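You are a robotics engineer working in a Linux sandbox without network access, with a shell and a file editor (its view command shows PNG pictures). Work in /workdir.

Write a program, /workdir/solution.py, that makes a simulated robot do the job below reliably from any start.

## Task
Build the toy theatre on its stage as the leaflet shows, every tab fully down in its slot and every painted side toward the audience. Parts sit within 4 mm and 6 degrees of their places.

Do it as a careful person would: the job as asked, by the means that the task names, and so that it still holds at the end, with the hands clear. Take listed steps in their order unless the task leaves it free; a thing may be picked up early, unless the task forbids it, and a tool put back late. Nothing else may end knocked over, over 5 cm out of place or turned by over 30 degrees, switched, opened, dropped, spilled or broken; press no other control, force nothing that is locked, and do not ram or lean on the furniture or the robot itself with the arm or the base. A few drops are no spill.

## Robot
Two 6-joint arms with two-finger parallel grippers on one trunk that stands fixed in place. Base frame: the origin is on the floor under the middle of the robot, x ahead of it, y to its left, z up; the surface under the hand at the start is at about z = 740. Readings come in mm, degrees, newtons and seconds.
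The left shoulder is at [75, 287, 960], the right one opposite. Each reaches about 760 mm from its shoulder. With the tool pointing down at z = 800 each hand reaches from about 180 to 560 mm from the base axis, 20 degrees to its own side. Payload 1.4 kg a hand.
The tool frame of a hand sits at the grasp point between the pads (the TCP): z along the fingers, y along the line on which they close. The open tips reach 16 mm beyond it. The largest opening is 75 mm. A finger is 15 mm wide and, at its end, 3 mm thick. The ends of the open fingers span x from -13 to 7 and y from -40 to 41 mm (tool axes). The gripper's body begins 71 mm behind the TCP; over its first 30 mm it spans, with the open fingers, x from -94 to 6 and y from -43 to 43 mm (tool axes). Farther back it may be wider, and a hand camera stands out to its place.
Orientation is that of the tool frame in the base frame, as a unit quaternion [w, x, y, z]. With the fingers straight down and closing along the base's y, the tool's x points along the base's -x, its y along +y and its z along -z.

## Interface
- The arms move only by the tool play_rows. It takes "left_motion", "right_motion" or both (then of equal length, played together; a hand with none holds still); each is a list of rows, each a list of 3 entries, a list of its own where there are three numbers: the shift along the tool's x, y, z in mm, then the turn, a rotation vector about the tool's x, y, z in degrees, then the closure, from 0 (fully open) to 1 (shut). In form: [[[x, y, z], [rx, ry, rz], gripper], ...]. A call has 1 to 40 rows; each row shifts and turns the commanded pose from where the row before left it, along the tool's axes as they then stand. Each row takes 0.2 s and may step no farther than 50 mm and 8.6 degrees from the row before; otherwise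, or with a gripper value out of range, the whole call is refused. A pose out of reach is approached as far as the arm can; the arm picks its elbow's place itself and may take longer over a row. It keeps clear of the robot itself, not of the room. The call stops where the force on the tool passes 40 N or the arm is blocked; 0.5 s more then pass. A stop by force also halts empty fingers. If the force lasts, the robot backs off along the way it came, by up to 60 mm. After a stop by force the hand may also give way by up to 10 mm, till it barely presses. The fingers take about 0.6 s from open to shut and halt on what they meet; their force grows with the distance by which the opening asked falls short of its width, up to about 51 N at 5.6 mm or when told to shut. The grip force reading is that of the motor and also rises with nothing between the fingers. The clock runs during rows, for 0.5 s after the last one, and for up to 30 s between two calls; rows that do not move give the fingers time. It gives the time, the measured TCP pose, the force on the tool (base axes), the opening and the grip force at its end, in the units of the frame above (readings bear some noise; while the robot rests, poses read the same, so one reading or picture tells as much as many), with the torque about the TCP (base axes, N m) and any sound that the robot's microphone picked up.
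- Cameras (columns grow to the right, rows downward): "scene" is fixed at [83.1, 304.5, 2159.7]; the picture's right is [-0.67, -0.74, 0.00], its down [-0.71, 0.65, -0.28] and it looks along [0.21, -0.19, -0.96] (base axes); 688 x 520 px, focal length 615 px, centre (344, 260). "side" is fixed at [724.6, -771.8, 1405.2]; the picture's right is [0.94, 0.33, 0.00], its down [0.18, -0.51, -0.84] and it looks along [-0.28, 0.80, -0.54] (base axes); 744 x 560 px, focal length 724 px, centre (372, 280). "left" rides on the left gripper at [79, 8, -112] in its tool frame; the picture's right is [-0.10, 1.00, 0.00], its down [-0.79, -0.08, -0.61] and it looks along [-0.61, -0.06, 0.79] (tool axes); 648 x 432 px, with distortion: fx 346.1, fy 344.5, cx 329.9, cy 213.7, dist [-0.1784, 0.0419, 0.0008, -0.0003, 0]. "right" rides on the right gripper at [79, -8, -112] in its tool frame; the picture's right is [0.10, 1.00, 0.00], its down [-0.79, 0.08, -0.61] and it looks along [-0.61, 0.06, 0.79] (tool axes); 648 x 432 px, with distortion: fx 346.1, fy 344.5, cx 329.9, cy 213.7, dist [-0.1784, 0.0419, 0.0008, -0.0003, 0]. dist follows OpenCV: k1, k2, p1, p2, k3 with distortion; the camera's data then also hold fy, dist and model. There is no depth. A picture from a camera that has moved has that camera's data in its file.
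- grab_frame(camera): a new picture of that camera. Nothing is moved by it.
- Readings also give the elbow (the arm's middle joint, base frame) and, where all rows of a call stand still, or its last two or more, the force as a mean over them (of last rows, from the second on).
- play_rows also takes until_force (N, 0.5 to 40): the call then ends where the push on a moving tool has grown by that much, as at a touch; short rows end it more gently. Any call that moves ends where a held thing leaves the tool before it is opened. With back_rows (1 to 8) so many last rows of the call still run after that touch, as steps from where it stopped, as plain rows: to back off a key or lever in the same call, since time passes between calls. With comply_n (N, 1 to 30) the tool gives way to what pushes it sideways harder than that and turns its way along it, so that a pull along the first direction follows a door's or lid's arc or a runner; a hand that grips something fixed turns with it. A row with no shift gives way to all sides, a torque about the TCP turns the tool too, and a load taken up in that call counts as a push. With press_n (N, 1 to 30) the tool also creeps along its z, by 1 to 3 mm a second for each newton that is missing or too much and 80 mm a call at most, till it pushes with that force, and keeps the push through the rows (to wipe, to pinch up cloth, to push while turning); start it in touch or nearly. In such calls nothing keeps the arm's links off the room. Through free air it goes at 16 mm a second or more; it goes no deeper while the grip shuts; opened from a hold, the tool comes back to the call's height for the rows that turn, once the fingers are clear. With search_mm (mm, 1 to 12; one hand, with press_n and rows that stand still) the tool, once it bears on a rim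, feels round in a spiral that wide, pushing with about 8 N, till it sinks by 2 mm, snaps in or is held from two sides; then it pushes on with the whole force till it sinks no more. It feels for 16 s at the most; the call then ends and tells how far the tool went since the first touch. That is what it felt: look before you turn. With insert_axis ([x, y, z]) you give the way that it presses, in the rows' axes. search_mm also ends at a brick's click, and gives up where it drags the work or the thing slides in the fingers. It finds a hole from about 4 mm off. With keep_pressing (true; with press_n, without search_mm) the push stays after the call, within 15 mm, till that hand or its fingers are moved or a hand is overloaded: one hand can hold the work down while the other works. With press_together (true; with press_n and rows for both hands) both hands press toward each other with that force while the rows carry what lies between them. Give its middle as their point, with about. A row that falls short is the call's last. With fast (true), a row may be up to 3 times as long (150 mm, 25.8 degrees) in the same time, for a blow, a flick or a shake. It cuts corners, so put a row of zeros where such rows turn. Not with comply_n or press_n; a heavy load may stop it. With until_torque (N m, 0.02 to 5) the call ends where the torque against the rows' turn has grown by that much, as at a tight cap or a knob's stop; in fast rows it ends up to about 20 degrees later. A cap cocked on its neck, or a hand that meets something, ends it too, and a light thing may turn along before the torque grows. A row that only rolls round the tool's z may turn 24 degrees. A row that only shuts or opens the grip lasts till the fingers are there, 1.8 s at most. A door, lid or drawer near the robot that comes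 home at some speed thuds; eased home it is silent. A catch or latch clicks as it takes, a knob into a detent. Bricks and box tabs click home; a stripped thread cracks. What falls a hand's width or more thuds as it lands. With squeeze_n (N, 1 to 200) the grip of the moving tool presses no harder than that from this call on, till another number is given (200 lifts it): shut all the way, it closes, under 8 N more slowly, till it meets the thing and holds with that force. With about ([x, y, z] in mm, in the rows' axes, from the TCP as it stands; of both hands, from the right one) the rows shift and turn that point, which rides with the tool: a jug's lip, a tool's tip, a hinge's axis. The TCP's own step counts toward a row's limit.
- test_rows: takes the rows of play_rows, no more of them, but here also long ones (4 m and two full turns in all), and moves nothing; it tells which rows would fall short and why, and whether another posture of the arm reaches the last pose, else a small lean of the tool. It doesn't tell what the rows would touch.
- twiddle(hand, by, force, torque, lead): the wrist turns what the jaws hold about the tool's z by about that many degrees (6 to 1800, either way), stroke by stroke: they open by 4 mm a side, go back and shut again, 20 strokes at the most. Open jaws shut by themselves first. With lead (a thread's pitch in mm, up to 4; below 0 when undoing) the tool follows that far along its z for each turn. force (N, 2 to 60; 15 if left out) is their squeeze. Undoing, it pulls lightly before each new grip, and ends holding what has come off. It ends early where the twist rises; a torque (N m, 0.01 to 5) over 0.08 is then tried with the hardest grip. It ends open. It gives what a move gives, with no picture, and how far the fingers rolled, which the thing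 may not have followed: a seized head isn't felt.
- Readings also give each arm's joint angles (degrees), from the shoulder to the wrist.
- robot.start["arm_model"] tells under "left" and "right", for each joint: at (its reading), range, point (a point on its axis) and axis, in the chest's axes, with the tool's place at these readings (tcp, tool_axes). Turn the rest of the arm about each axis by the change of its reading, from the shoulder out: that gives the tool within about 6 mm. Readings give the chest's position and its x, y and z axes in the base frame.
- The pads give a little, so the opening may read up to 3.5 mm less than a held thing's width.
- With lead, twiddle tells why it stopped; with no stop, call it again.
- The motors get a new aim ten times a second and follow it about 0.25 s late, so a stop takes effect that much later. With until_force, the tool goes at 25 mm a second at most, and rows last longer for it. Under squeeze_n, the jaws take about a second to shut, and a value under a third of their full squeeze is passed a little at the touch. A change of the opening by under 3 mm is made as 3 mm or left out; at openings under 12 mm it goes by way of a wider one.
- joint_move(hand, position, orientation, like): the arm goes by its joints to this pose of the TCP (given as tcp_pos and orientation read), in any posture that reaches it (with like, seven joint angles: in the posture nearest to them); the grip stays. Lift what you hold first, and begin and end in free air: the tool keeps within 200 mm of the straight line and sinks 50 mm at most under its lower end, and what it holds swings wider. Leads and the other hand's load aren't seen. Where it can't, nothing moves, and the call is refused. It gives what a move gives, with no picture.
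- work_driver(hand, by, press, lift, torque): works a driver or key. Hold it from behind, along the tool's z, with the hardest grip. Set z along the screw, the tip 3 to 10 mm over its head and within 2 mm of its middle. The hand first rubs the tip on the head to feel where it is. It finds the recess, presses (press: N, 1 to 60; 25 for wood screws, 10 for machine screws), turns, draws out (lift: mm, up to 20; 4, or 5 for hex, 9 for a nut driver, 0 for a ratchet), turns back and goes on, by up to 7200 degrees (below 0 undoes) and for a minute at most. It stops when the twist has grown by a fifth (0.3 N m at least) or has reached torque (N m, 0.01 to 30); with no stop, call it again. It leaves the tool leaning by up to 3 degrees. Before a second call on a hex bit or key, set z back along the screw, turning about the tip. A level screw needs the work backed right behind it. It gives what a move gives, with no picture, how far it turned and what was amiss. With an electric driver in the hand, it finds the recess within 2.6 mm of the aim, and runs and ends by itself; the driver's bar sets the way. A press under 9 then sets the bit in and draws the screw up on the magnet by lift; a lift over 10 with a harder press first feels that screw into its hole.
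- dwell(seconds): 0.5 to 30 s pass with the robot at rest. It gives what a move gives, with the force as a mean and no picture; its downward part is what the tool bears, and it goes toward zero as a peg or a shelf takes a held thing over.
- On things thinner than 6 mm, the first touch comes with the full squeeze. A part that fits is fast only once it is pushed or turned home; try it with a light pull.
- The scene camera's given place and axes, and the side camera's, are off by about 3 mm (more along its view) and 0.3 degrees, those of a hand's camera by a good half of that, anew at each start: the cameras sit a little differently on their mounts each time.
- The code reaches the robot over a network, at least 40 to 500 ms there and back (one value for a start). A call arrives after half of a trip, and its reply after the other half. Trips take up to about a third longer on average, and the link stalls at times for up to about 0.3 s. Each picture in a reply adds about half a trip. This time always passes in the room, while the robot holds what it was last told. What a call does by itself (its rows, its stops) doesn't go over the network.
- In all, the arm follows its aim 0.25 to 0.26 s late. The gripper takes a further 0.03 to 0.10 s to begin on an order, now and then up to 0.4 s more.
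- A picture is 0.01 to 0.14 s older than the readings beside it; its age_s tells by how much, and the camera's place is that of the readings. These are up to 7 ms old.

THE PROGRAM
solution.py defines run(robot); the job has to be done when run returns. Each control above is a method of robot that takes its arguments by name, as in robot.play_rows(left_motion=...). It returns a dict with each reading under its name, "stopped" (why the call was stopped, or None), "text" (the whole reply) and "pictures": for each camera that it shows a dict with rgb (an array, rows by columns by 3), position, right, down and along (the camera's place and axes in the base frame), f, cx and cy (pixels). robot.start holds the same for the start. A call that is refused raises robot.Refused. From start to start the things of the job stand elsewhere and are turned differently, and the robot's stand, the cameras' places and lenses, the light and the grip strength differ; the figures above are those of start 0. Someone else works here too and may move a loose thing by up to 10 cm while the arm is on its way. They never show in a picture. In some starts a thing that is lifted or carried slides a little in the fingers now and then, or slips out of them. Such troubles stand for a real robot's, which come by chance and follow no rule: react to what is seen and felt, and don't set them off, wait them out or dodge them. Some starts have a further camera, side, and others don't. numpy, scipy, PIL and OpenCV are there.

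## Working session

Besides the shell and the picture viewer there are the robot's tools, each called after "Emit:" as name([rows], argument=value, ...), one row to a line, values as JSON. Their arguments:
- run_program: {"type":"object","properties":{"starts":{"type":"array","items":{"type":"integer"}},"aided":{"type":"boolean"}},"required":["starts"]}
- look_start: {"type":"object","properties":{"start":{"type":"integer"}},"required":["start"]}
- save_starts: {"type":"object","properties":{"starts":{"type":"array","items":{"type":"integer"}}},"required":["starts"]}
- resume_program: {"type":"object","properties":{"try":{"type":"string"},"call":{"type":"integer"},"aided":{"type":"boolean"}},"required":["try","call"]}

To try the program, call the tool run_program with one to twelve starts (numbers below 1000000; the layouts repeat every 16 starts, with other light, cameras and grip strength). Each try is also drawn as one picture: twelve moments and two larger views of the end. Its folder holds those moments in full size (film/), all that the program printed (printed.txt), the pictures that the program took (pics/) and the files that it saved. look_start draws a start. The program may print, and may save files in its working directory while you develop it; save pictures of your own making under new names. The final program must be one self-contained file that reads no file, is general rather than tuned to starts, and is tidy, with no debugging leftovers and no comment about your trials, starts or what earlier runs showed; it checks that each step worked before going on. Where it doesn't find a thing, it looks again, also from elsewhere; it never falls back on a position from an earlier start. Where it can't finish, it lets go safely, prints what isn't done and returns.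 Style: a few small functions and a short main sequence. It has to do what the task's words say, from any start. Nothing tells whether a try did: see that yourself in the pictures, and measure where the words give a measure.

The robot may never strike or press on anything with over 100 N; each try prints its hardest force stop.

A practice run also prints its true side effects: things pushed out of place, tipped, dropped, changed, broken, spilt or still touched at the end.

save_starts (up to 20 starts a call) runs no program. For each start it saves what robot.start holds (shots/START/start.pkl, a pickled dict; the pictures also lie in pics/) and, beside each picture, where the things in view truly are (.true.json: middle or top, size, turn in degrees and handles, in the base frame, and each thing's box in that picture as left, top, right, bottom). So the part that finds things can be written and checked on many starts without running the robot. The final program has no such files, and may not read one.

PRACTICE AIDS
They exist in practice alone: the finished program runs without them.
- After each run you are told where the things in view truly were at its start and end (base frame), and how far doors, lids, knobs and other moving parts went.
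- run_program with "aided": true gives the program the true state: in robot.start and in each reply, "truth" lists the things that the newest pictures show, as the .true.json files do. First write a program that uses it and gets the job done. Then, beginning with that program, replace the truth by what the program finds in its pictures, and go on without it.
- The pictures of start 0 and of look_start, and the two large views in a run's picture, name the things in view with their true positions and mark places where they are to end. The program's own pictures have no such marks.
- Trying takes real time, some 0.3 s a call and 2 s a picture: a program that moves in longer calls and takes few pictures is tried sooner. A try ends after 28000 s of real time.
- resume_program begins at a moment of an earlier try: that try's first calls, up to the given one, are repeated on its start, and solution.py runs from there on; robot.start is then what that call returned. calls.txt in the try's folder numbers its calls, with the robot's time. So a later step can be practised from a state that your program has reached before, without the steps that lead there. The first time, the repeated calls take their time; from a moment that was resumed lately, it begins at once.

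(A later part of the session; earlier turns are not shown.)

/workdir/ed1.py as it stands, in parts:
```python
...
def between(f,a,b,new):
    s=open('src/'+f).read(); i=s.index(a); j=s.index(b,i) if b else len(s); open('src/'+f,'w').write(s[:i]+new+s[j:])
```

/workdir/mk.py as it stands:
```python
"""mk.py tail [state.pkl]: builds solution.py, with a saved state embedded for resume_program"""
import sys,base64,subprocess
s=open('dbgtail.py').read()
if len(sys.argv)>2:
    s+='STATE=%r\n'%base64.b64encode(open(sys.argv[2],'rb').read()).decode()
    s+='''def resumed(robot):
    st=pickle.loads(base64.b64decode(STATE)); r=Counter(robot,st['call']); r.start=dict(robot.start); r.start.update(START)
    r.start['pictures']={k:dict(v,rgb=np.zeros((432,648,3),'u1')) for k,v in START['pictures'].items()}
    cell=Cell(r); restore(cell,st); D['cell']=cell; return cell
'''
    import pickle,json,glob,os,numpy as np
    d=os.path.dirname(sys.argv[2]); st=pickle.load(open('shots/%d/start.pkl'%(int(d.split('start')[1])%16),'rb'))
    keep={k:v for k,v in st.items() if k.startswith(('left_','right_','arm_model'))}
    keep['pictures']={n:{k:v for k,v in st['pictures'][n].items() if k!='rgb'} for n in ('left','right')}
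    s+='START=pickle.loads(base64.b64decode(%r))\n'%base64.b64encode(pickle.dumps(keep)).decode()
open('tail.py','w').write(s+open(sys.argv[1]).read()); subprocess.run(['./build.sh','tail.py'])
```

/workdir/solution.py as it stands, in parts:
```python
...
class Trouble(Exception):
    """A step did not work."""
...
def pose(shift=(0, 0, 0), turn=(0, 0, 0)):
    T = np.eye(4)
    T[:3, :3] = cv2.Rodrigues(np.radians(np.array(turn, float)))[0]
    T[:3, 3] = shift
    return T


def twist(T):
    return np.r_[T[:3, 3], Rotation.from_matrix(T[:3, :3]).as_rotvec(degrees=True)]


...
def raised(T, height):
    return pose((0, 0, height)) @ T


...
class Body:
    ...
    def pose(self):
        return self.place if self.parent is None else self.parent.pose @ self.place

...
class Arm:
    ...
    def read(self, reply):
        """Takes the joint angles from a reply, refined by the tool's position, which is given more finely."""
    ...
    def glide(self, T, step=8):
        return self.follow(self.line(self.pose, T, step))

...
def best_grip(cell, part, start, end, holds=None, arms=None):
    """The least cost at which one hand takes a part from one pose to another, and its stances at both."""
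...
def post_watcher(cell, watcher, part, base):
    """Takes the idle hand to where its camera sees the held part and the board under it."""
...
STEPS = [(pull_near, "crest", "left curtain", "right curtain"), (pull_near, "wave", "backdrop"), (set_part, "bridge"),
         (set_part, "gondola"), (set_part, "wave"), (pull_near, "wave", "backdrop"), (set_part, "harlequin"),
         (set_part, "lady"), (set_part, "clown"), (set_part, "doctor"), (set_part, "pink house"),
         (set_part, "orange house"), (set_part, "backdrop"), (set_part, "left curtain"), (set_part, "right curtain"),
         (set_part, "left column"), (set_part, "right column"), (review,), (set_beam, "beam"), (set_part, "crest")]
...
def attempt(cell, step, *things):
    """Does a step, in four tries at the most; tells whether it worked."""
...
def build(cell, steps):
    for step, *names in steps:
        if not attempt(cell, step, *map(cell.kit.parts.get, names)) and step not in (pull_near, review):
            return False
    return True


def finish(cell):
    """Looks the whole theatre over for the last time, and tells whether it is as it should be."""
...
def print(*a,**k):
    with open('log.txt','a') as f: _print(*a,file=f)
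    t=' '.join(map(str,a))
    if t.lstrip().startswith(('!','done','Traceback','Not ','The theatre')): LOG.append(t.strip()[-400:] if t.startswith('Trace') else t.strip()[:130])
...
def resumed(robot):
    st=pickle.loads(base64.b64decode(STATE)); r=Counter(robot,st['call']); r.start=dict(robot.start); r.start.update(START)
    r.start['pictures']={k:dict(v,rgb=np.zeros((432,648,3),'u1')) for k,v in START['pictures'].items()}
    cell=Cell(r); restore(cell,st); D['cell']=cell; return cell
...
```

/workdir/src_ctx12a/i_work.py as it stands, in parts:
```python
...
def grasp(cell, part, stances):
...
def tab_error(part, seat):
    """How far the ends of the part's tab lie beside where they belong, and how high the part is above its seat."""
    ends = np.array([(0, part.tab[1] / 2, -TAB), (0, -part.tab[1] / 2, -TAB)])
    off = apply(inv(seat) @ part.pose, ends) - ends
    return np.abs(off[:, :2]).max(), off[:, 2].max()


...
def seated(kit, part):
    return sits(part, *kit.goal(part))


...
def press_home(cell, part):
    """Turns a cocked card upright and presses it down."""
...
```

```bash
cd /workdir; python3 - <<'E'
from ed1 import between
between('i_work.py','def press_home','def carry','''def press_home(cell, part):
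    """Turns a cocked card upright, or as far that way as the hand has room, and presses it down."""
    holder, slot = part.seat = part.goal
    _, aside, height, tilt, _, _ = twist(inv(slot) @ part.place)
    part.place = slot @ pose((0, aside, height), (tilt, 0, 0))
    holds = part.holds + [part.holds[0] @ pose((0, 0, 8), (turn, 0, 0)) for turn in (0, 5)]
    for share in (0, 0.3, 0.6):
        end = slot @ pose((0, aside * share, 0), (tilt * share, 0, 0))
        stances = best_grip(cell, part, part.pose, holder.pose @ end, holds)[1]
        if stances:
            break
    else:
        raise Trouble("no grip reaches it")
    grasp(cell, part, stances)
    arm = part.parent
    post_watcher(cell, cell.arms[-arm.side], part, holder.base)
    arm.glide(raised(holder.pose @ end, height) @ inv(part.place), 2)
    arm.glide(raised(arm.pose, -tab_error(part, holder.pose @ slot)[1] - 4), 2)


''')
E
cat > tail6.py <<'E'
def main(robot):
    cell=resumed(robot); cell.kit.parts['crest'].unseen=True
    built=build(cell, STEPS[-3:])
    built = built and finish(cell)
    attempt(cell, free_hands)
    attempt(cell, overview)
    undone = [name for name, part in cell.kit.parts.items() if not seated(cell.kit, part)]
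    print("The theatre is built." if built else "Not in place: " + ", ".join(undone or ["backdrop"]))
E
python3 mk.py tail6.py runs/042_start135/st_788_review.pkl; python3 -c "import ast;ast.parse(open('solution.py').read())"; sed -n 785,792p runs/042_start135/calls.txt | cut -c1-150
```

```text
785 2452.6 s play_rows
786 2453.8 s play_rows
787 2455.5 s play_rows
788 2457.8 s play_rows
789 2466.9 s play_rows
790 2479.6 s play_rows
791 2480.3 s grab_frame
792 2489.8 s play_rows
```

Emit:
resume_program(try="042_start135", call=788)

```text
start 135: the program ran to its end; ended at 3009 s after 112 calls; force stops 0; side effects: none; picture: runs/043_start135/film.png
truly, at the start (base frame, mm): toy stage middle [480.0, 154.0, 760.0], turned -90.0 degrees; cream bridge middle [453.0, 485.0, 795.0], turned -90.0 degrees; black gondola middle [399.0, 383.0, 781.0], turned -90.0 degrees; teal wave strip middle [343.0, 476.0, 771.0], turned -90.0 degrees; red harlequin figure middle [402.0, -157.0, 791.0], turned -90.0 degrees; pink lady figure middle [402.0, -213.0, 791.0], turned -90.0 degrees; white clown figure middle [402.0, -45.0, 794.0], turned -90.0 degrees; black doctor figure middle [402.0, -102.0, 792.0], turned -90.0 degrees; orange house middle [509.0, 366.0, 822.0], turned -90.0 degrees; pink house middle [509.0, 456.0, 822.0], turned -90.0 degrees; blue backdrop middle [565.0, 436.0, 829.0], turned -90.0 degrees; left red curtain middle [567.0, -58.0, 822.0], turned -90.0 degrees; right red curtain middle [567.0, -138.0, 822.0], turned -90.0 degrees; gold mask crest middle [347.0, -129.0, 784.0], turned -90.0 degrees; striped column middle [512.0, -173.0, 829.0], turned -90.0 degrees; striped column middle [513.0, -220.0, 829.0], turned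 -90.0 degrees
truly, at the end (base frame, mm): toy stage middle [451.0, 152.0, 760.0], turned -88.0 degrees; cream bridge middle [509.0, 154.0, 800.0], turned -88.0 degrees; black gondola middle [481.0, 152.0, 786.0], turned -88.0 degrees; teal wave strip middle [452.0, 152.0, 776.0], turned -88.0 degrees; red harlequin figure middle [423.0, 206.0, 796.0], turned -88.0 degrees; pink lady figure middle [424.0, 169.0, 796.0], turned -88.0 degrees; white clown figure middle [425.0, 133.0, 799.0], turned -88.0 degrees; black doctor figure middle [426.0, 96.0, 797.0], turned -88.0 degrees; orange house middle [506.0, 238.0, 827.0], turned -88.0 degrees; pink house middle [512.0, 71.0, 827.0], turned -88.0 degrees; blue backdrop middle [536.0, 156.0, 834.0], turned -88.0 degrees; left red curtain middle [394.0, 242.0, 827.0], turned -88.0 degrees; right red curtain middle [400.0, 59.0, 827.0], turned -88.0 degrees; gold mask crest middle [369.0, 150.0, 939.0], turned -88.0 degrees; striped column middle [365.0, 265.0, 834.0], turned -86.0 degrees; striped column middle [373.0, 34.0, 834.0], turned -88.0 degrees
!look again clown t2510 c796 p2 r540
!press clown t2544 c800 p3 r559
!TROUBLE the stage is not seen where it should be t2749 c848 p15 r775 ['release', 'both_views', 'locate', 'find', 'find']
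!find failed v14 stage
!TROUBLE the bridge is not seen where it should be t2946 c894 p27 r962 ['review', 'jolted', 'measure', 'find', 'find']
!find failed v27 bridge
The theatre is built.
done t3007 c900 p29 r1027
```

```bash
cd /workdir; cat runs/043_start135/log.txt | cut -c1-170 | sed -n '1,32p;75,140p'
```

```text
== review t0 c788 p0 r491
       post 0.76
       loc v1 stage n172 0.92 at[-30.   -3.9  -1.2  -0.3   0.3   1.3]
       post 0.75
       loc v2 stage n155 0.86 at[-29.5   1.8   0.1   0.2   0.1   1.8]
     fit v2 bridge n73 0.68 mv[ 1.1 -0.1  3.   0.3 -1.4  0.2]
     fit v2 wave n73 0.82 mv[ 0.4 -0.1 -0.4 -0.  -3.1 -0.3]
     fit v2 gondola n168 0.89 mv[-0.6 -0.3  0.  -0.4  1.1 -0.2]
     fit v2 harlequi n159 0.70 mv[-0.1 -0.2  0.2 -0.4 -0.4 -0.5]
     fit v2 lady n140 0.80 mv[-0.6  1.1  1.2 -2.6 -0.   0.4]
     fit v2 clown n180 0.79 mv[-0.3 -0.1 -0.5 -0.3  2.  -0.1]
== clown t2510 c796 p2 r540
   !look again clown t2510 c796 p2 r540
       post 0.61
       loc v3 stage n151 0.91 at[-30.4  -3.3  -0.3  -0.1  -0.1   1.5]
     fit v3 clown n71 0.84 mv[ 1.1 -0.2 -0.7 -1.1 -1.1  0. ]
   !press clown t2544 c800 p3 r559
       loc v4 stage n143 0.93 at[-32.1  -3.   -0.1  -0.3   0.3   1.4]
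       grip 0 2.1
       post 0.69
       tab 0.80 h 6.0 [ 0.8 -0.2 -6.1 -0.3  0.5  0.1]
       grip 21.0 21.3
       loc v5 stage n155 0.95 at[-30.4  -1.7   1.   -0.4   0.1   1.6]
       loc v6 stage n153 0.91 at[-29.8  -0.5   1.7   0.1  -0.1   1.5]
     fit v6 clown n128 0.85 mv[ 0.1 -0.4 -0.4  0.8 -0.1  0.1]
   released clown True [ 0.1 -0.4 -0.4  0.8 -0.1  0.1]
     fit v2 doctor n141 0.74 mv[-1.  -0.7 -1.1  0.8 -1.  -0.3]
     fit v2 orange h n128 0.82 mv[-0.6 -1.   1.   0.6 -1.7 -0.3]
     fit v2 pink hou n68 0.75 mv[-1.  -1.4 -0.   0.1  0.1  0.3]
     fit v2 backdrop n103 0.83 mv[ 0.9 -1.8 -0.5  0.  -1.6 -0.9]
     fit v2 left cur n230 0.79 mv[-0.6 -0.4 -1.5  0.1 -0.1 -1. ]
     fit v2 right cu n192 0.75 mv[-1.7 -0.6 -2.3  1.   0.3  0.3]
     fit v17 beam n326 0.91 mv[ 0.5 -0.4 -0.3 -0.1 -0.  -0.2]
== crest t2784 c854 p17 r798
   !look again crest t2784 c854 p17 r798
       post 1.00
       loc v18 left rack n143 0.67 at[-0.3  2.1  2.   0.6  0.1  0.2]
     fit v18 crest n59 0.71 mv[ 0.1 -1.5 -1.1  0.2 -3.8 -0.2]
   pick crest t2801 c857 p18 r813 left cost 5.1 pinch(0,27) z=(0.00,-0.00,-1.00) open 29
       loc v19 left rack n283 0.85 at[-0.3  1.   1.1  0.8  0.4  0.1]
       grip 0 2.1
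   insert t2825 c864 p19 r829 beam [ 0.  0. 24.]
       post 0.44
       loc v20 stage n122 0.90 at[-29.8  -3.1   0.1  -0.3   0.2   1.5]
       loc v21 stage n89 0.89 at[-26.2   0.8   1.2   0.3  -0.    1.5]
     fit v21 beam n421 0.85 mv[-0.   0.7  0.6 -0.2 -0.  -0. ]
     fit v21 crest n107 0.84 mv[-0.3  0.8  0.1  0.3  0.1 -0. ]
       tab 0.73 h 16.2 [-0.7  0.3  4.2 -0.   0.1  0.1]
       tab 0.47 h 16.0 [ 0.1 -0.5  4.  -0.1 -0.2 -0.1]
       loc v22 stage n117 0.90 at[-30.   -3.3  -0.   -0.3   0.2   1.4]
       loc v23 stage n87 0.90 at[-26.4  -0.    0.5   0.1  -0.    1.4]
     fit v23 beam n415 0.87 mv[ 0.1 -0.4  0.1  0.1  0.  -0. ]
     fit v23 crest n112 0.80 mv[-0.4 -0.2 -0.2 -0.5  0.1 -0.1]
       tab 0.20 h 16.1 [ 0.2 -0.2  3.9 -0.6 -0.2 -0.1]
       tab 0.36 h 5.4 [-0.2 -0.4 -6.9 -0.7 -0.3 -0. ]
       tab 0.36 h 5.4 [-0.2 -0.4 -6.9 -0.7 -0.3 -0. ]
       tab 0.36 h 5.4 [-0.2 -0.4 -6.9 -0.7 -0.3 -0. ]
       tab 0.16 h 0.5 [  0.1  -0.1 -11.7  -0.7  -0.5  -0. ]
       grip 29.0 29.0
       loc v24 stage n111 0.86 at[-29.7  -1.2  -0.8  -0.4   0.1   1.6]
       loc v25 stage n82 0.89 at[-26.3  -0.9  -0.9   0.1  -0.1   1.4]
     fit v25 beam n551 0.84 mv[ 0.2 -0.1  0.5 -0.2 -0.   0.1]
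     fit v25 crest n99 0.67 mv[ 0.2 -0.2  0.7 -0.   0.1 -0.1]
   released crest True [ 0.2 -0.2  0.7 -0.   0.1 -0.1]
== review t2888 c884 p25 r924
       post 0.60
       loc v26 stage n107 0.87 at[-29.2  -4.   -0.4  -0.4   0.2   1.4]
       post 0.52
       loc v27 stage n217 0.86 at[-30.7   0.4   0.5   0.1   0.2   1.7]
   !TROUBLE the bridge is not seen where it should be t2946 c894 p27 r962 ['review', 'jolted', 'measure', 'find', 'find']
   !find failed v27 bridge
     fit v27 wave n45 0.78 mv[-0.6 -1.5  0.2  0.3 -3.5  0. ]
     fit v27 gondola n84 0.79 mv[ 0.1  0.2  0.2  0.1 -1.1 -0.2]
     fit v27 harlequi n178 0.84 mv[ 0.  -0.1  0.1  0.2 -0.5 -0. ]
     fit v27 lady n130 0.77 mv[-1.   0.3  0.2  0.6  0.2 -0. ]
     fit v27 clown n132 0.75 mv[ 0.8  0.6  0.1  0.9 -2.2 -0. ]
     fit v27 doctor n123 0.80 mv[-0.2  0.6  0.2  1.1 -0.5  0.1]
     fit v27 orange h n18 0.69 mv[-0.   0.   0.2  0.4 -0.3 -0. ]
     fit v27 pink hou n48 0.86 mv[ 0.2  0.1 -0.6 -0.1  0.3  0.1]
     fit v27 backdrop n43 0.96 mv[-0.1  0.3  0.2  0.1 -0.2 -0.2]
     fit v27 left cur n102 0.72 mv[-0.4  0.1 -0.2 -0.2 -0.2 -1. ]
     fit v27 right cu n80 0.71 mv[ 0.3 -0.1  0.4  0.1 -0.3  0.6]
     fit v27 left col n262 0.66 mv[ 0.1  0.3 -0.5 -0.4  0.1 -0.1]
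     fit v27 right co n274 0.71 mv[-0.6  0.1  0.9 -0.1  0.   0. ]
== straighten t2946 c894 p27 r994
       loc v28 stage n231 0.89 at[-29.7  -1.    0.1  -0.   -0.    1.6]
       loc v28 left rack n423 1.00 at[ 0.9  0.5  0.1 -0.  -0.   0.3]
       loc v28 right rack n274 0.90 at[-1.2  0.7  0.4 -0.  -0.   0.7]
   overhang -1.0
   straightened
       loc v29 stage n231 0.89 at[-29.7  -1.    0.1  -0.   -0.    1.6]
       loc v29 left rack n424 1.00 at[ 0.9  0.5  0.1 -0.  -0.   0.3]
       loc v29 right rack n313 0.83 at[-1.   0.2 -1.4 -0.1 -0.1  0.6]
The theatre is built.
done t3007 c900 p29 r1027
```

```bash
cd /workdir; python3 mk.py tail0.py; python3 unused.py; python3 -c "import ast;ast.parse(open('solution.py').read())"; rm -rf src_ctx13a; cp -r src src_ctx13a; df -h /workdir | tail -1
```

```text
140
/dev/vda        252G  8.4G   73G  11% /
```

Emit:
run_program(starts=[184,186,189,190,191,192,193,194,195,196,197,199])

```text
start 184: the program ran to its end; ended at 2374 s after 762 calls; force stops 0; side effects: none; picture: runs/044_start184/film.png
truly, at the start (base frame, mm): toy stage middle [484.0, 132.0, 760.0], turned -90.0 degrees; cream bridge middle [460.0, 464.0, 795.0], turned -90.0 degrees; black gondola middle [405.0, 361.0, 781.0], turned -90.0 degrees; teal wave strip middle [350.0, 456.0, 771.0], turned -90.0 degrees; red harlequin figure middle [404.0, -178.0, 791.0], turned -90.0 degrees; pink lady figure middle [404.0, -235.0, 791.0], turned -90.0 degrees; white clown figure middle [404.0, -67.0, 794.0], turned -90.0 degrees; black doctor figure middle [404.0, -123.0, 792.0], turned -90.0 degrees; orange house middle [515.0, 344.0, 822.0], turned -90.0 degrees; pink house middle [515.0, 434.0, 822.0], turned -90.0 degrees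; blue backdrop middle [572.0, 414.0, 829.0], turned -90.0 degrees; left red curtain middle [569.0, -80.0, 822.0], turned -90.0 degrees; right red curtain middle [569.0, -160.0, 822.0], turned -90.0 degrees; gold mask crest middle [349.0, -150.0, 784.0], turned -90.0 degrees; striped column middle [514.0, -195.0, 829.0], turned -90.0 degrees; striped column middle [514.0, -242.0, 829.0], turned -90.0 degrees
truly, at the end (base frame, mm): toy stage middle [456.0, 132.0, 760.0], turned -90.0 degrees; cream bridge middle [514.0, 132.0, 800.0], turned -90.0 degrees; black gondola middle [487.0, 131.0, 786.0], turned -90.0 degrees; teal wave strip middle [458.0, 131.0, 776.0], turned -90.0 degrees; red harlequin figure middle [430.0, 186.0, 796.0], turned -90.0 degrees; pink lady figure middle [431.0, 150.0, 796.0], turned -90.0 degrees; white clown figure middle [430.0, 113.0, 799.0], turned -90.0 degrees; black doctor figure middle [430.0, 77.0, 797.0], turned -90.0 degrees; orange house middle [515.0, 216.0, 827.0], turned -90.0 degrees; pink house middle [514.0, 47.0, 827.0], turned -90.0 degrees; blue backdrop middle [545.0, 131.0, 834.0], turned -90.0 degrees; left red curtain middle [403.0, 224.0, 827.0], turned -90.0 degrees; right red curtain middle [399.0, 40.0, 827.0], turned -90.0 degrees; gold mask crest middle [375.0, 131.0, 939.0], turned -90.0 degrees; striped column middle [375.0, 248.0, 834.0], turned -89.0 degrees; striped column middle [374.0, 16.0, 834.0], turned -90.0 degrees
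!look again backdrop t1347 c466 p110 r1959
!TROUBLE the beam is not seen where it should be t1914 c616 p152 r2883 ['inspect_beam', 'read_beam', 'locate', 'find', 'find']
!find failed v152 beam
!TROUBLE the bridge is not seen where it should be t2258 c739 p174 r3190 ['review', 'jolted', 'measure', 'find', 'find']
!find failed v174 bridge
!overhang -9.0
The theatre is built.
done t2373 c762 p178 r3285

start 186: the program ran to its end; ended at 2455 s after 908 calls; force stops 0; side effects: none; picture: runs/044_start186/film.png
truly, at the start (base frame, mm): toy stage middle [523.0, 52.0, 760.0], turned -90.0 degrees; cream bridge middle [496.0, 384.0, 795.0], turned -90.0 degrees; black gondola middle [442.0, 281.0, 781.0], turned -90.0 degrees; teal wave strip middle [386.0, 374.0, 771.0], turned -90.0 degrees; red harlequin figure middle [446.0, -259.0, 791.0], turned -90.0 degrees; pink lady figure middle [446.0, -315.0, 791.0], turned -90.0 degrees; white clown figure middle [445.0, -147.0, 794.0], turned -90.0 degrees; black doctor figure middle [445.0, -204.0, 792.0], turned -90.0 degrees; orange house middle [552.0, 264.0, 822.0], turned -90.0 degrees; pink house middle [551.0, 354.0, 822.0], turned -90.0 degrees; blue backdrop middle [608.0, 334.0, 829.0], turned -90.0 degrees; left red curtain middle [610.0, -160.0, 822.0], turned -90.0 degrees; right red curtain middle [611.0, -239.0, 822.0], turned -90.0 degrees; gold mask crest middle [391.0, -231.0, 784.0], turned -90.0 degrees; striped column middle [556.0, -275.0, 829.0], turned -90.0 degrees; striped column middle [556.0, -322.0, 829.0], turned -90.0 degrees
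truly, at the end (base frame, mm): toy stage middle [488.0, 54.0, 760.0], turned -90.0 degrees; cream bridge middle [546.0, 54.0, 800.0], turned -90.0 degrees; black gondola middle [518.0, 53.0, 786.0], turned -90.0 degrees; teal wave strip middle [489.0, 54.0, 776.0], turned -90.0 degrees; red harlequin figure middle [462.0, 108.0, 796.0], turned -90.0 degrees; pink lady figure middle [462.0, 72.0, 796.0], turned -90.0 degrees; white clown figure middle [461.0, 36.0, 799.0], turned -90.0 degrees; black doctor figure middle [461.0, 0.0, 797.0], turned -90.0 degrees; orange house middle [546.0, 138.0, 827.0], turned -90.0 degrees; pink house middle [545.0, -30.0, 827.0], turned -90.0 degrees; blue backdrop middle [574.0, 54.0, 834.0], turned -90.0 degrees; left red curtain middle [430.0, 146.0, 827.0], turned -90.0 degrees; right red curtain middle [433.0, -38.0, 827.0], turned -90.0 degrees; gold mask crest middle [406.0, 54.0, 939.0], turned -90.0 degrees; striped column middle [406.0, 170.0, 834.0], turned -91.0 degrees; striped column middle [406.0, -61.0, 834.0], turned -95.0 degrees
!look again backdrop t1409 c538 p117 r2060
!overhang -9.0
The theatre is built.
done t2454 c908 p189 r3374

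start 189: the program ran to its end; ended at 1787 s after 521 calls; force stops 0; side effects: none; picture: runs/044_start189/film.png
truly, at the start (base frame, mm): toy stage middle [431.0, 18.0, 760.0], turned -91.0 degrees; cream bridge middle [410.0, 351.0, 795.0], turned -91.0 degrees; black gondola middle [354.0, 249.0, 781.0], turned -91.0 degrees; teal wave strip middle [300.0, 344.0, 771.0], turned -91.0 degrees; red harlequin figure middle [346.0, -290.0, 791.0], turned -91.0 degrees; pink lady figure middle [345.0, -347.0, 791.0], turned -91.0 degrees; white clown figure middle [348.0, -179.0, 794.0], turned -91.0 degrees; black doctor figure middle [347.0, -235.0, 792.0], turned -91.0 degrees; orange house middle [464.0, 230.0, 822.0], turned -91.0 degrees; pink house middle [465.0, 320.0, 822.0], turned -91.0 degrees; blue backdrop middle [521.0, 299.0, 829.0], turned -91.0 degrees; left red curtain middle [513.0, -195.0, 822.0], turned -91.0 degrees; right red curtain middle [511.0, -274.0, 822.0], turned -91.0 degrees; gold mask crest middle [292.0, -262.0, 784.0], turned -91.0 degrees; striped column middle [456.0, -309.0, 829.0], turned -91.0 degrees; striped column middle [455.0, -356.0, 829.0], turned -91.0 degrees
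truly, at the end (base frame, mm): toy stage middle [431.0, 18.0, 760.0], turned -91.0 degrees; cream bridge middle [489.0, 17.0, 800.0], turned -91.0 degrees; black gondola middle [461.0, 17.0, 786.0], turned -91.0 degrees; teal wave strip middle [433.0, 18.0, 776.0], turned -91.0 degrees; red harlequin figure middle [405.0, 73.0, 796.0], turned -91.0 degrees; pink lady figure middle [405.0, 36.0, 796.0], turned -91.0 degrees; white clown figure middle [404.0, 0.0, 799.0], turned -91.0 degrees; black doctor figure middle [404.0, -36.0, 797.0], turned -91.0 degrees; orange house middle [490.0, 102.0, 827.0], turned -91.0 degrees; pink house middle [487.0, -66.0, 827.0], turned -91.0 degrees; blue backdrop middle [517.0, 17.0, 834.0], turned -91.0 degrees; left red curtain middle [378.0, 112.0, 827.0], turned -91.0 degrees; right red curtain middle [375.0, -72.0, 827.0], turned -91.0 degrees; gold mask crest middle [349.0, 20.0, 939.0], turned -91.0 degrees; striped column middle [350.0, 136.0, 834.0], turned -91.0 degrees; striped column middle [347.0, -96.0, 834.0], turned -90.0 degrees
The theatre is built.
done t1785 c521 p152 r2599

start 190: the program ran to its end; ended at 1919 s after 550 calls; force stops 0; side effects: none; picture: runs/044_start190/film.png
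truly, at the start (base frame, mm): toy stage middle [386.0, 22.0, 760.0], turned -89.0 degrees; cream bridge middle [356.0, 354.0, 795.0], turned -89.0 degrees; black gondola middle [302.0, 251.0, 781.0], turned -89.0 degrees; teal wave strip middle [246.0, 344.0, 771.0], turned -89.0 degrees; red harlequin figure middle [310.0, -289.0, 791.0], turned -89.0 degrees; pink lady figure middle [310.0, -345.0, 791.0], turned -89.0 degrees; white clown figure middle [308.0, -177.0, 794.0], turned -89.0 degrees; black doctor figure middle [309.0, -233.0, 792.0], turned -89.0 degrees; orange house middle [413.0, 235.0, 822.0], turned -89.0 degrees; pink house middle [411.0, 325.0, 822.0], turned -89.0 degrees; blue backdrop middle [468.0, 305.0, 829.0], turned -89.0 degrees; left red curtain middle [473.0, -189.0, 822.0], turned -89.0 degrees; right red curtain middle [474.0, -268.0, 822.0], turned -89.0 degrees; gold mask crest middle [254.0, -261.0, 784.0], turned -89.0 degrees; striped column middle [420.0, -304.0, 829.0], turned -89.0 degrees; striped column middle [421.0, -351.0, 829.0], turned -89.0 degrees
truly, at the end (base frame, mm): toy stage middle [386.0, 22.0, 760.0], turned -89.0 degrees; cream bridge middle [444.0, 23.0, 800.0], turned -89.0 degrees; black gondola middle [416.0, 22.0, 786.0], turned -89.0 degrees; teal wave strip middle [388.0, 22.0, 776.0], turned -89.0 degrees; red harlequin figure middle [359.0, 76.0, 796.0], turned -89.0 degrees; pink lady figure middle [359.0, 39.0, 796.0], turned -89.0 degrees; white clown figure middle [360.0, 3.0, 799.0], turned -89.0 degrees; black doctor figure middle [361.0, -33.0, 797.0], turned -89.0 degrees; orange house middle [439.0, 107.0, 827.0], turned -89.0 degrees; pink house middle [445.0, -61.0, 827.0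], turned -89.0 degrees; blue backdrop middle [472.0, 23.0, 834.0], turned -89.0 degrees; left red curtain middle [330.0, 113.0, 827.0], turned -89.0 degrees; right red curtain middle [333.0, -70.0, 827.0], turned -89.0 degrees; gold mask crest middle [304.0, 21.0, 939.0], turned -89.0 degrees; striped column middle [302.0, 137.0, 834.0], turned -89.0 degrees; striped column middle [305.0, -95.0, 834.0], turned -89.0 degrees
!TROUBLE the right column is not seen where it should be t1866 c545 p163 r2847 ['review', 'jolted', 'measure', 'find', 'find']
!find failed v163 right column
The theatre is built.
done t1918 c550 p165 r2880

start 191: the program ran to its end; ended at 1915 s after 534 calls; force stops 0; side effects: none; picture: runs/044_start191/film.png
truly, at the start (base frame, mm): toy stage middle [377.0, 71.0, 760.0], turned -89.0 degrees; cream bridge middle [346.0, 402.0, 795.0], turned -89.0 degrees; black gondola middle [293.0, 299.0, 781.0], turned -89.0 degrees; teal wave strip middle [236.0, 392.0, 771.0], turned -89.0 degrees; red harlequin figure middle [303.0, -241.0, 791.0], turned -89.0 degrees; pink lady figure middle [304.0, -297.0, 791.0], turned -89.0 degrees; white clown figure middle [301.0, -129.0, 794.0], turned -89.0 degrees; black doctor figure middle [302.0, -186.0, 792.0], turned -89.0 degrees; orange house middle [403.0, 283.0, 822.0], turned -89.0 degrees; pink house middle [401.0, 373.0, 822.0], turned -89.0 degrees; blue backdrop middle [458.0, 354.0, 829.0], turned -89.0 degrees; left red curtain middle [466.0, -140.0, 822.0], turned -89.0 degrees; right red curtain middle [467.0, -220.0, 822.0], turned -89.0 degrees; gold mask crest middle [247.0, -214.0, 784.0], turned -89.0 degrees; striped column middle [413.0,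 -256.0, 829.0], turned -89.0 degrees; striped column middle [414.0, -303.0, 829.0], turned -89.0 degrees
truly, at the end (base frame, mm): toy stage middle [377.0, 71.0, 760.0], turned -89.0 degrees; cream bridge middle [435.0, 71.0, 800.0], turned -89.0 degrees; black gondola middle [407.0, 70.0, 786.0], turned -89.0 degrees; teal wave strip middle [379.0, 71.0, 776.0], turned -89.0 degrees; red harlequin figure middle [350.0, 124.0, 796.0], turned -89.0 degrees; pink lady figure middle [351.0, 87.0, 796.0], turned -89.0 degrees; white clown figure middle [352.0, 51.0, 799.0], turned -89.0 degrees; black doctor figure middle [352.0, 16.0, 797.0], turned -89.0 degrees; orange house middle [433.0, 155.0, 827.0], turned -89.0 degrees; pink house middle [437.0, -13.0, 827.0], turned -89.0 degrees; blue backdrop middle [463.0, 72.0, 834.0], turned -89.0 degrees; left red curtain middle [321.0, 161.0, 827.0], turned -89.0 degrees; right red curtain middle [325.0, -23.0, 827.0], turned -89.0 degrees; gold mask crest middle [295.0, 69.0, 939.0], turned -89.0 degrees; striped column middle [293.0, 185.0, 834.0], turned -88.0 degrees; striped column middle [297.0, -47.0, 834.0], turned -89.0 degrees
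!overhang 7.5
!overhang 7.5
The theatre is built.
done t1914 c534 p149 r2842

start 192: the program ran to its end; ended at 2261 s after 791 calls; force stops 0; side effects: none; picture: runs/044_start192/film.png
truly, at the start (base frame, mm): toy stage middle [485.0, 40.0, 760.0], turned -90.0 degrees; cream bridge middle [460.0, 372.0, 795.0], turned -90.0 degrees; black gondola middle [405.0, 270.0, 781.0], turned -90.0 degrees; teal wave strip middle [350.0, 364.0, 771.0], turned -90.0 degrees; red harlequin figure middle [405.0, -270.0, 791.0], turned -90.0 degrees; pink lady figure middle [405.0, -326.0, 791.0], turned -90.0 degrees; white clown figure middle [405.0, -158.0, 794.0], turned -90.0 degrees; black doctor figure middle [405.0, -215.0, 792.0], turned -90.0 degrees; orange house middle [515.0, 252.0, 822.0], turned -90.0 degrees; pink house middle [515.0, 342.0, 822.0], turned -90.0 degrees; blue backdrop middle [572.0, 322.0, 829.0], turned -90.0 degrees; left red curtain middle [570.0, -172.0, 822.0], turned -90.0 degrees; right red curtain middle [570.0, -252.0, 822.0], turned -90.0 degrees; gold mask crest middle [350.0, -242.0, 784.0], turned -90.0 degrees; striped column middle [515.0, -287.0, 829.0], turned -90.0 degrees; striped column middle [515.0, -334.0, 829.0], turned -90.0 degrees
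truly, at the end (base frame, mm): toy stage middle [454.0, 38.0, 760.0], turned -89.0 degrees; cream bridge middle [512.0, 39.0, 800.0], turned -89.0 degrees; black gondola middle [484.0, 38.0, 786.0], turned -89.0 degrees; teal wave strip middle [456.0, 38.0, 776.0], turned -89.0 degrees; red harlequin figure middle [428.0, 92.0, 796.0], turned -89.0 degrees; pink lady figure middle [428.0, 55.0, 796.0], turned -89.0 degrees; white clown figure middle [429.0, 19.0, 799.0], turned -89.0 degrees; black doctor figure middle [429.0, -17.0, 797.0], turned -89.0 degrees; orange house middle [511.0, 123.0, 827.0], turned -89.0 degrees; pink house middle [513.0, -46.0, 827.0], turned -89.0 degrees; blue backdrop middle [543.0, 40.0, 834.0], turned -89.0 degrees; left red curtain middle [399.0, 130.0, 827.0], turned -89.0 degrees; right red curtain middle [401.0, -54.0, 827.0], turned -89.0 degrees; gold mask crest middle [373.0, 38.0, 939.0], turned -89.0 degrees; striped column middle [371.0, 153.0, 834.0], turned -89.0 degrees; striped column middle [374.0, -79.0, 834.0], turned -89.0 degrees
!TROUBLE the bridge is not seen where it should be t2200 c785 p184 r3106 ['review', 'jolted', 'measure', 'find', 'find']
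!find failed v184 bridge
The theatre is built.
done t2259 c791 p186 r3172

start 193: the program ran to its end; ended at 1815 s after 557 calls; force stops 0; side effects: none; picture: runs/044_start193/film.png
truly, at the start (base frame, mm): toy stage middle [388.0, 21.0, 760.0], turned -91.0 degrees; cream bridge middle [371.0, 354.0, 795.0], turned -91.0 degrees; black gondola middle [314.0, 253.0, 781.0], turned -91.0 degrees; teal wave strip middle [261.0, 348.0, 771.0], turned -91.0 degrees; red harlequin figure middle [300.0, -287.0, 791.0], turned -91.0 degrees; pink lady figure middle [298.0, -343.0, 791.0], turned -91.0 degrees; white clown figure middle [302.0, -175.0, 794.0], turned -91.0 degrees; black doctor figure middle [301.0, -231.0, 792.0], turned -91.0 degrees; orange house middle [423.0, 232.0, 822.0], turned -91.0 degrees; pink house middle [425.0, 322.0, 822.0], turned -91.0 degrees; blue backdrop middle [482.0, 301.0, 829.0], turned -91.0 degrees; left red curtain middle [467.0, -193.0, 822.0], turned -91.0 degrees; right red curtain middle [465.0, -273.0, 822.0], turned -91.0 degrees; gold mask crest middle [245.0, -257.0, 784.0], turned -91.0 degrees; striped column middle [409.0, -307.0, 829.0], turned -91.0 degrees; striped column middle [408.0, -354.0, 829.0], turned -91.0 degrees
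truly, at the end (base frame, mm): toy stage middle [388.0, 21.0, 760.0], turned -92.0 degrees; cream bridge middle [446.0, 20.0, 800.0], turned -92.0 degrees; black gondola middle [418.0, 20.0, 786.0], turned -92.0 degrees; teal wave strip middle [390.0, 21.0, 776.0], turned -91.0 degrees; red harlequin figure middle [363.0, 76.0, 796.0], turned -91.0 degrees; pink lady figure middle [362.0, 39.0, 796.0], turned -91.0 degrees; white clown figure middle [361.0, 3.0, 799.0], turned -92.0 degrees; black doctor figure middle [360.0, -33.0, 797.0], turned -91.0 degrees; orange house middle [451.0, 103.0, 827.0], turned -92.0 degrees; pink house middle [447.0, -64.0, 827.0], turned -92.0 degrees; blue backdrop middle [474.0, 19.0, 834.0], turned -92.0 degrees; left red curtain middle [336.0, 115.0, 827.0], turned -91.0 degrees; right red curtain middle [334.0, -70.0, 827.0], turned -91.0 degrees; gold mask crest middle [306.0, 23.0, 939.0], turned -91.0 degrees; striped column middle [309.0, 139.0, 834.0], turned -91.0 degrees; striped column middle [302.0, -93.0, 834.0], turned -92.0 degrees
!overhang -8.0
The theatre is built.
done t1814 c557 p158 r2791

start 194: the program ran to its end; ended at 2586 s after 832 calls; force stops 0; side effects: none; picture: runs/044_start194/film.png
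truly, at the start (base frame, mm): toy stage middle [490.0, -4.0, 760.0], turned -90.0 degrees; cream bridge middle [466.0, 328.0, 795.0], turned -90.0 degrees; black gondola middle [410.0, 226.0, 781.0], turned -90.0 degrees; teal wave strip middle [356.0, 320.0, 771.0], turned -90.0 degrees; red harlequin figure middle [410.0, -314.0, 791.0], turned -90.0 degrees; pink lady figure middle [410.0, -370.0, 791.0], turned -90.0 degrees; white clown figure middle [410.0, -202.0, 794.0], turned -90.0 degrees; black doctor figure middle [410.0, -259.0, 792.0], turned -90.0 degrees; orange house middle [520.0, 208.0, 822.0], turned -90.0 degrees; pink house middle [521.0, 298.0, 822.0], turned -90.0 degrees; blue backdrop middle [577.0, 278.0, 829.0], turned -90.0 degrees; left red curtain middle [575.0, -216.0, 822.0], turned -90.0 degrees; right red curtain middle [575.0, -296.0, 822.0], turned -90.0 degrees; gold mask crest middle [355.0, -286.0, 784.0], turned -90.0 degrees; striped column middle [520.0, -331.0, 829.0], turned -90.0 degrees; striped column middle [520.0, -378.0, 829.0], turned -90.0 degrees
truly, at the end (base frame, mm): toy stage middle [458.0, -7.0, 760.0], turned -91.0 degrees; cream bridge middle [516.0, -7.0, 800.0], turned -91.0 degrees; black gondola middle [488.0, -8.0, 786.0], turned -91.0 degrees; teal wave strip middle [460.0, -8.0, 776.0], turned -91.0 degrees; red harlequin figure middle [433.0, 48.0, 796.0], turned -91.0 degrees; pink lady figure middle [432.0, 11.0, 796.0], turned -91.0 degrees; white clown figure middle [431.0, -25.0, 799.0], turned -91.0 degrees; black doctor figure middle [431.0, -61.0, 797.0], turned -91.0 degrees; orange house middle [518.0, 76.0, 827.0], turned -91.0 degrees; pink house middle [514.0, -92.0, 827.0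], turned -91.0 degrees; blue backdrop middle [544.0, -8.0, 834.0], turned -91.0 degrees; left red curtain middle [406.0, 87.0, 827.0], turned -91.0 degrees; right red curtain middle [402.0, -97.0, 827.0], turned -91.0 degrees; gold mask crest middle [376.0, -5.0, 939.0], turned -91.0 degrees; striped column middle [378.0, 111.0, 834.0], turned -89.0 degrees; striped column middle [374.0, -121.0, 834.0], turned -91.0 degrees
!TROUBLE the bridge is not seen where it should be t2407 c796 p185 r3276 ['review', 'jolted', 'measure', 'find', 'find']
!find failed v185 bridge
!overhang -7.0
!overhang 7.0
The theatre is built.
done t2584 c832 p191 r3423

start 195: the program ran to its end; ended at 1893 s after 541 calls; force stops 0; side effects: none; picture: runs/044_start195/film.png
truly, at the start (base frame, mm): toy stage middle [392.0, 112.0, 760.0], turned -89.0 degrees; cream bridge middle [363.0, 444.0, 795.0], turned -89.0 degrees; black gondola middle [309.0, 341.0, 781.0], turned -89.0 degrees; teal wave strip middle [254.0, 435.0, 771.0], turned -89.0 degrees; red harlequin figure middle [315.0, -199.0, 791.0], turned -89.0 degrees; pink lady figure middle [315.0, -255.0, 791.0], turned -89.0 degrees; white clown figure middle [314.0, -87.0, 794.0], turned -89.0 degrees; black doctor figure middle [314.0, -143.0, 792.0], turned -89.0 degrees; orange house middle [420.0, 325.0, 822.0], turned -89.0 degrees; pink house middle [419.0, 415.0, 822.0], turned -89.0 degrees; blue backdrop middle [476.0, 395.0, 829.0], turned -89.0 degrees; left red curtain middle [479.0, -99.0, 822.0], turned -89.0 degrees; right red curtain middle [479.0, -179.0, 822.0], turned -89.0 degrees; gold mask crest middle [259.0, -171.0, 784.0], turned -89.0 degrees; striped column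 middle [425.0, -214.0, 829.0], turned -89.0 degrees; striped column middle [425.0, -261.0, 829.0], turned -89.0 degrees
truly, at the end (base frame, mm): toy stage middle [392.0, 112.0, 760.0], turned -89.0 degrees; cream bridge middle [450.0, 113.0, 800.0], turned -89.0 degrees; black gondola middle [422.0, 112.0, 786.0], turned -89.0 degrees; teal wave strip middle [394.0, 112.0, 776.0], turned -90.0 degrees; red harlequin figure middle [365.0, 166.0, 796.0], turned -90.0 degrees; pink lady figure middle [365.0, 130.0, 796.0], turned -89.0 degrees; white clown figure middle [366.0, 94.0, 799.0], turned -89.0 degrees; black doctor figure middle [366.0, 57.0, 797.0], turned -89.0 degrees; orange house middle [449.0, 197.0, 827.0], turned -90.0 degrees; pink house middle [450.0, 29.0, 827.0], turned -89.0 degrees; blue backdrop middle [478.0, 113.0, 834.0], turned -89.0 degrees; left red curtain middle [337.0, 204.0, 827.0], turned -90.0 degrees; right red curtain middle [339.0, 20.0, 827.0], turned -89.0 degrees; gold mask crest middle [310.0, 111.0, 939.0], turned -89.0 degrees; striped column middle [309.0, 227.0, 834.0], turned -90.0 degrees; striped column middle [311.0, -5.0, 834.0], turned -90.0 degrees
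!overhang -7.5
The theatre is built.
done t1891 c541 p156 r2865

start 196: the program ran to its end; ended at 1814 s after 563 calls; force stops 0; side effects: none; picture: runs/044_start196/film.png
truly, at the start (base frame, mm): toy stage middle [388.0, 46.0, 760.0], turned -91.0 degrees; cream bridge middle [371.0, 379.0, 795.0], turned -91.0 degrees; black gondola middle [313.0, 277.0, 781.0], turned -91.0 degrees; teal wave strip middle [261.0, 373.0, 771.0], turned -91.0 degrees; red harlequin figure middle [300.0, -262.0, 791.0], turned -91.0 degrees; pink lady figure middle [299.0, -318.0, 791.0], turned -91.0 degrees; white clown figure middle [303.0, -151.0, 794.0], turned -91.0 degrees; black doctor figure middle [301.0, -207.0, 792.0], turned -91.0 degrees; orange house middle [423.0, 257.0, 822.0], turned -91.0 degrees; pink house middle [425.0, 347.0, 822.0], turned -91.0 degrees; blue backdrop middle [481.0, 326.0, 829.0], turned -91.0 degrees; left red curtain middle [467.0, -168.0, 822.0], turned -91.0 degrees; right red curtain middle [465.0, -248.0, 822.0], turned -91.0 degrees; gold mask crest middle [246.0, -233.0, 784.0], turned -91.0 degrees; striped column middle [410.0, -282.0, 829.0], turned -91.0 degrees; striped column middle [408.0, -329.0, 829.0], turned -91.0 degrees
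truly, at the end (base frame, mm): toy stage middle [388.0, 46.0, 760.0], turned -91.0 degrees; cream bridge middle [446.0, 44.0, 800.0], turned -91.0 degrees; black gondola middle [418.0, 44.0, 786.0], turned -91.0 degrees; teal wave strip middle [390.0, 46.0, 776.0], turned -91.0 degrees; red harlequin figure middle [363.0, 101.0, 796.0], turned -91.0 degrees; pink lady figure middle [362.0, 64.0, 796.0], turned -92.0 degrees; white clown figure middle [362.0, 28.0, 799.0], turned -91.0 degrees; black doctor figure middle [361.0, -8.0, 797.0], turned -91.0 degrees; orange house middle [448.0, 128.0, 827.0], turned -91.0 degrees; pink house middle [446.0, -40.0, 827.0], turned -91.0 degrees; blue backdrop middle [474.0, 43.0, 834.0], turned -91.0 degrees; left red curtain middle [336.0, 139.0, 827.0], turned -91.0 degrees; right red curtain middle [332.0, -45.0, 827.0], turned -91.0 degrees; gold mask crest middle [307.0, 49.0, 939.0], turned -91.0 degrees; striped column middle [309.0, 164.0, 834.0], turned -91.0 degrees; striped column middle [303.0, -68.0, 834.0], turned -93.0 degrees
The theatre is built.
done t1812 c563 p165 r2741

start 197: the program ran to its end; ended at 1810 s after 586 calls; force stops 0; side effects: none; picture: runs/044_start197/film.png
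truly, at the start (base frame, mm): toy stage middle [446.0, -85.0, 760.0], turned -90.0 degrees; cream bridge middle [421.0, 247.0, 795.0], turned -90.0 degrees; black gondola middle [366.0, 145.0, 781.0], turned -90.0 degrees; teal wave strip middle [311.0, 239.0, 771.0], turned -90.0 degrees; red harlequin figure middle [365.0, -395.0, 791.0], turned -90.0 degrees; pink lady figure middle [365.0, -451.0, 791.0], turned -90.0 degrees; white clown figure middle [366.0, -283.0, 794.0], turned -90.0 degrees; black doctor figure middle [365.0, -339.0, 792.0], turned -90.0 degrees; orange house middle [476.0, 127.0, 822.0], turned -90.0 degrees; pink house middle [476.0, 217.0, 822.0], turned -90.0 degrees; blue backdrop middle [533.0, 197.0, 829.0], turned -90.0 degrees; left red curtain middle [531.0, -297.0, 822.0], turned -90.0 degrees; right red curtain middle [530.0, -376.0, 822.0], turned -90.0 degrees; gold mask crest middle [310.0, -366.0, 784.0], turned -90.0 degrees; striped column middle [475.0, -412.0, 829.0], turned -90.0 degrees; striped column middle [475.0, -459.0, 829.0], turned -90.0 degrees
truly, at the end (base frame, mm): toy stage middle [446.0, -85.0, 760.0], turned -90.0 degrees; cream bridge middle [504.0, -85.0, 800.0], turned -90.0 degrees; black gondola middle [476.0, -85.0, 786.0], turned -90.0 degrees; teal wave strip middle [448.0, -86.0, 776.0], turned -90.0 degrees; red harlequin figure middle [420.0, -31.0, 796.0], turned -90.0 degrees; pink lady figure middle [420.0, -68.0, 796.0], turned -90.0 degrees; white clown figure middle [420.0, -104.0, 799.0], turned -90.0 degrees; black doctor figure middle [420.0, -140.0, 797.0], turned -90.0 degrees; orange house middle [504.0, -1.0, 827.0], turned -90.0 degrees; pink house middle [504.0,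 -169.0, 827.0], turned -90.0 degrees; blue backdrop middle [530.0, -85.0, 834.0], turned -90.0 degrees; left red curtain middle [392.0, 7.0, 827.0], turned -90.0 degrees; right red curtain middle [392.0, -176.0, 827.0], turned -90.0 degrees; gold mask crest middle [365.0, -84.0, 939.0], turned -90.0 degrees; striped column middle [364.0, 31.0, 834.0], turned -90.0 degrees; striped column middle [364.0, -201.0, 834.0], turned -90.0 degrees
The theatre is built.
done t1809 c586 p167 r2847

start 199: the program ran to its end; ended at 2735 s after 833 calls; force stops 0; side effects: none; picture: runs/044_start199/film.png
truly, at the start (base frame, mm): toy stage middle [480.0, 154.0, 760.0], turned -90.0 degrees; cream bridge middle [453.0, 486.0, 795.0], turned -90.0 degrees; black gondola middle [399.0, 383.0, 781.0], turned -90.0 degrees; teal wave strip middle [343.0, 477.0, 771.0], turned -90.0 degrees; red harlequin figure middle [402.0, -157.0, 791.0], turned -90.0 degrees; pink lady figure middle [403.0, -213.0, 791.0], turned -90.0 degrees; white clown figure middle [402.0, -45.0, 794.0], turned -90.0 degrees; black doctor figure middle [402.0, -101.0, 792.0], turned -90.0 degrees; orange house middle [509.0, 366.0, 822.0], turned -90.0 degrees; pink house middle [508.0, 456.0, 822.0], turned -90.0 degrees; blue backdrop middle [565.0, 436.0, 829.0], turned -90.0 degrees; left red curtain middle [567.0, -58.0, 822.0], turned -90.0 degrees; right red curtain middle [567.0, -138.0, 822.0], turned -90.0 degrees; gold mask crest middle [347.0, -129.0, 784.0], turned -90.0 degrees; striped column middle [512.0, -173.0, 829.0], turned -90.0 degrees; striped column middle [513.0, -220.0, 829.0], turned -90.0 degrees
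truly, at the end (base frame, mm): toy stage middle [453.0, 153.0, 760.0], turned -90.0 degrees; cream bridge middle [511.0, 153.0, 800.0], turned -90.0 degrees; black gondola middle [483.0, 152.0, 786.0], turned -90.0 degrees; teal wave strip middle [454.0, 152.0, 776.0], turned -90.0 degrees; red harlequin figure middle [427.0, 207.0, 796.0], turned -90.0 degrees; pink lady figure middle [427.0, 171.0, 796.0], turned -90.0 degrees; white clown figure middle [426.0, 134.0, 799.0], turned -90.0 degrees; black doctor figure middle [427.0, 98.0, 797.0], turned -90.0 degrees; orange house middle [510.0, 237.0, 827.0], turned -90.0 degrees; pink house middle [511.0, 69.0, 827.0], turned -90.0 degrees; blue backdrop middle [539.0, 153.0, 834.0], turned -90.0 degrees; left red curtain middle [399.0, 245.0, 827.0], turned -90.0 degrees; right red curtain middle [399.0, 61.0, 827.0], turned -90.0 degrees; gold mask crest middle [371.0, 152.0, 939.0], turned -90.0 degrees; striped column middle [371.0, 269.0, 834.0], turned -89.0 degrees; striped column middle [371.0, 37.0, 834.0], turned -90.0 degrees
!TROUBLE the bridge is not seen where it should be t2672 c827 p193 r3548 ['review', 'jolted', 'measure', 'find', 'find']
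!find failed v193 bridge
The theatre is built.
done t2733 c833 p195 r3613
```

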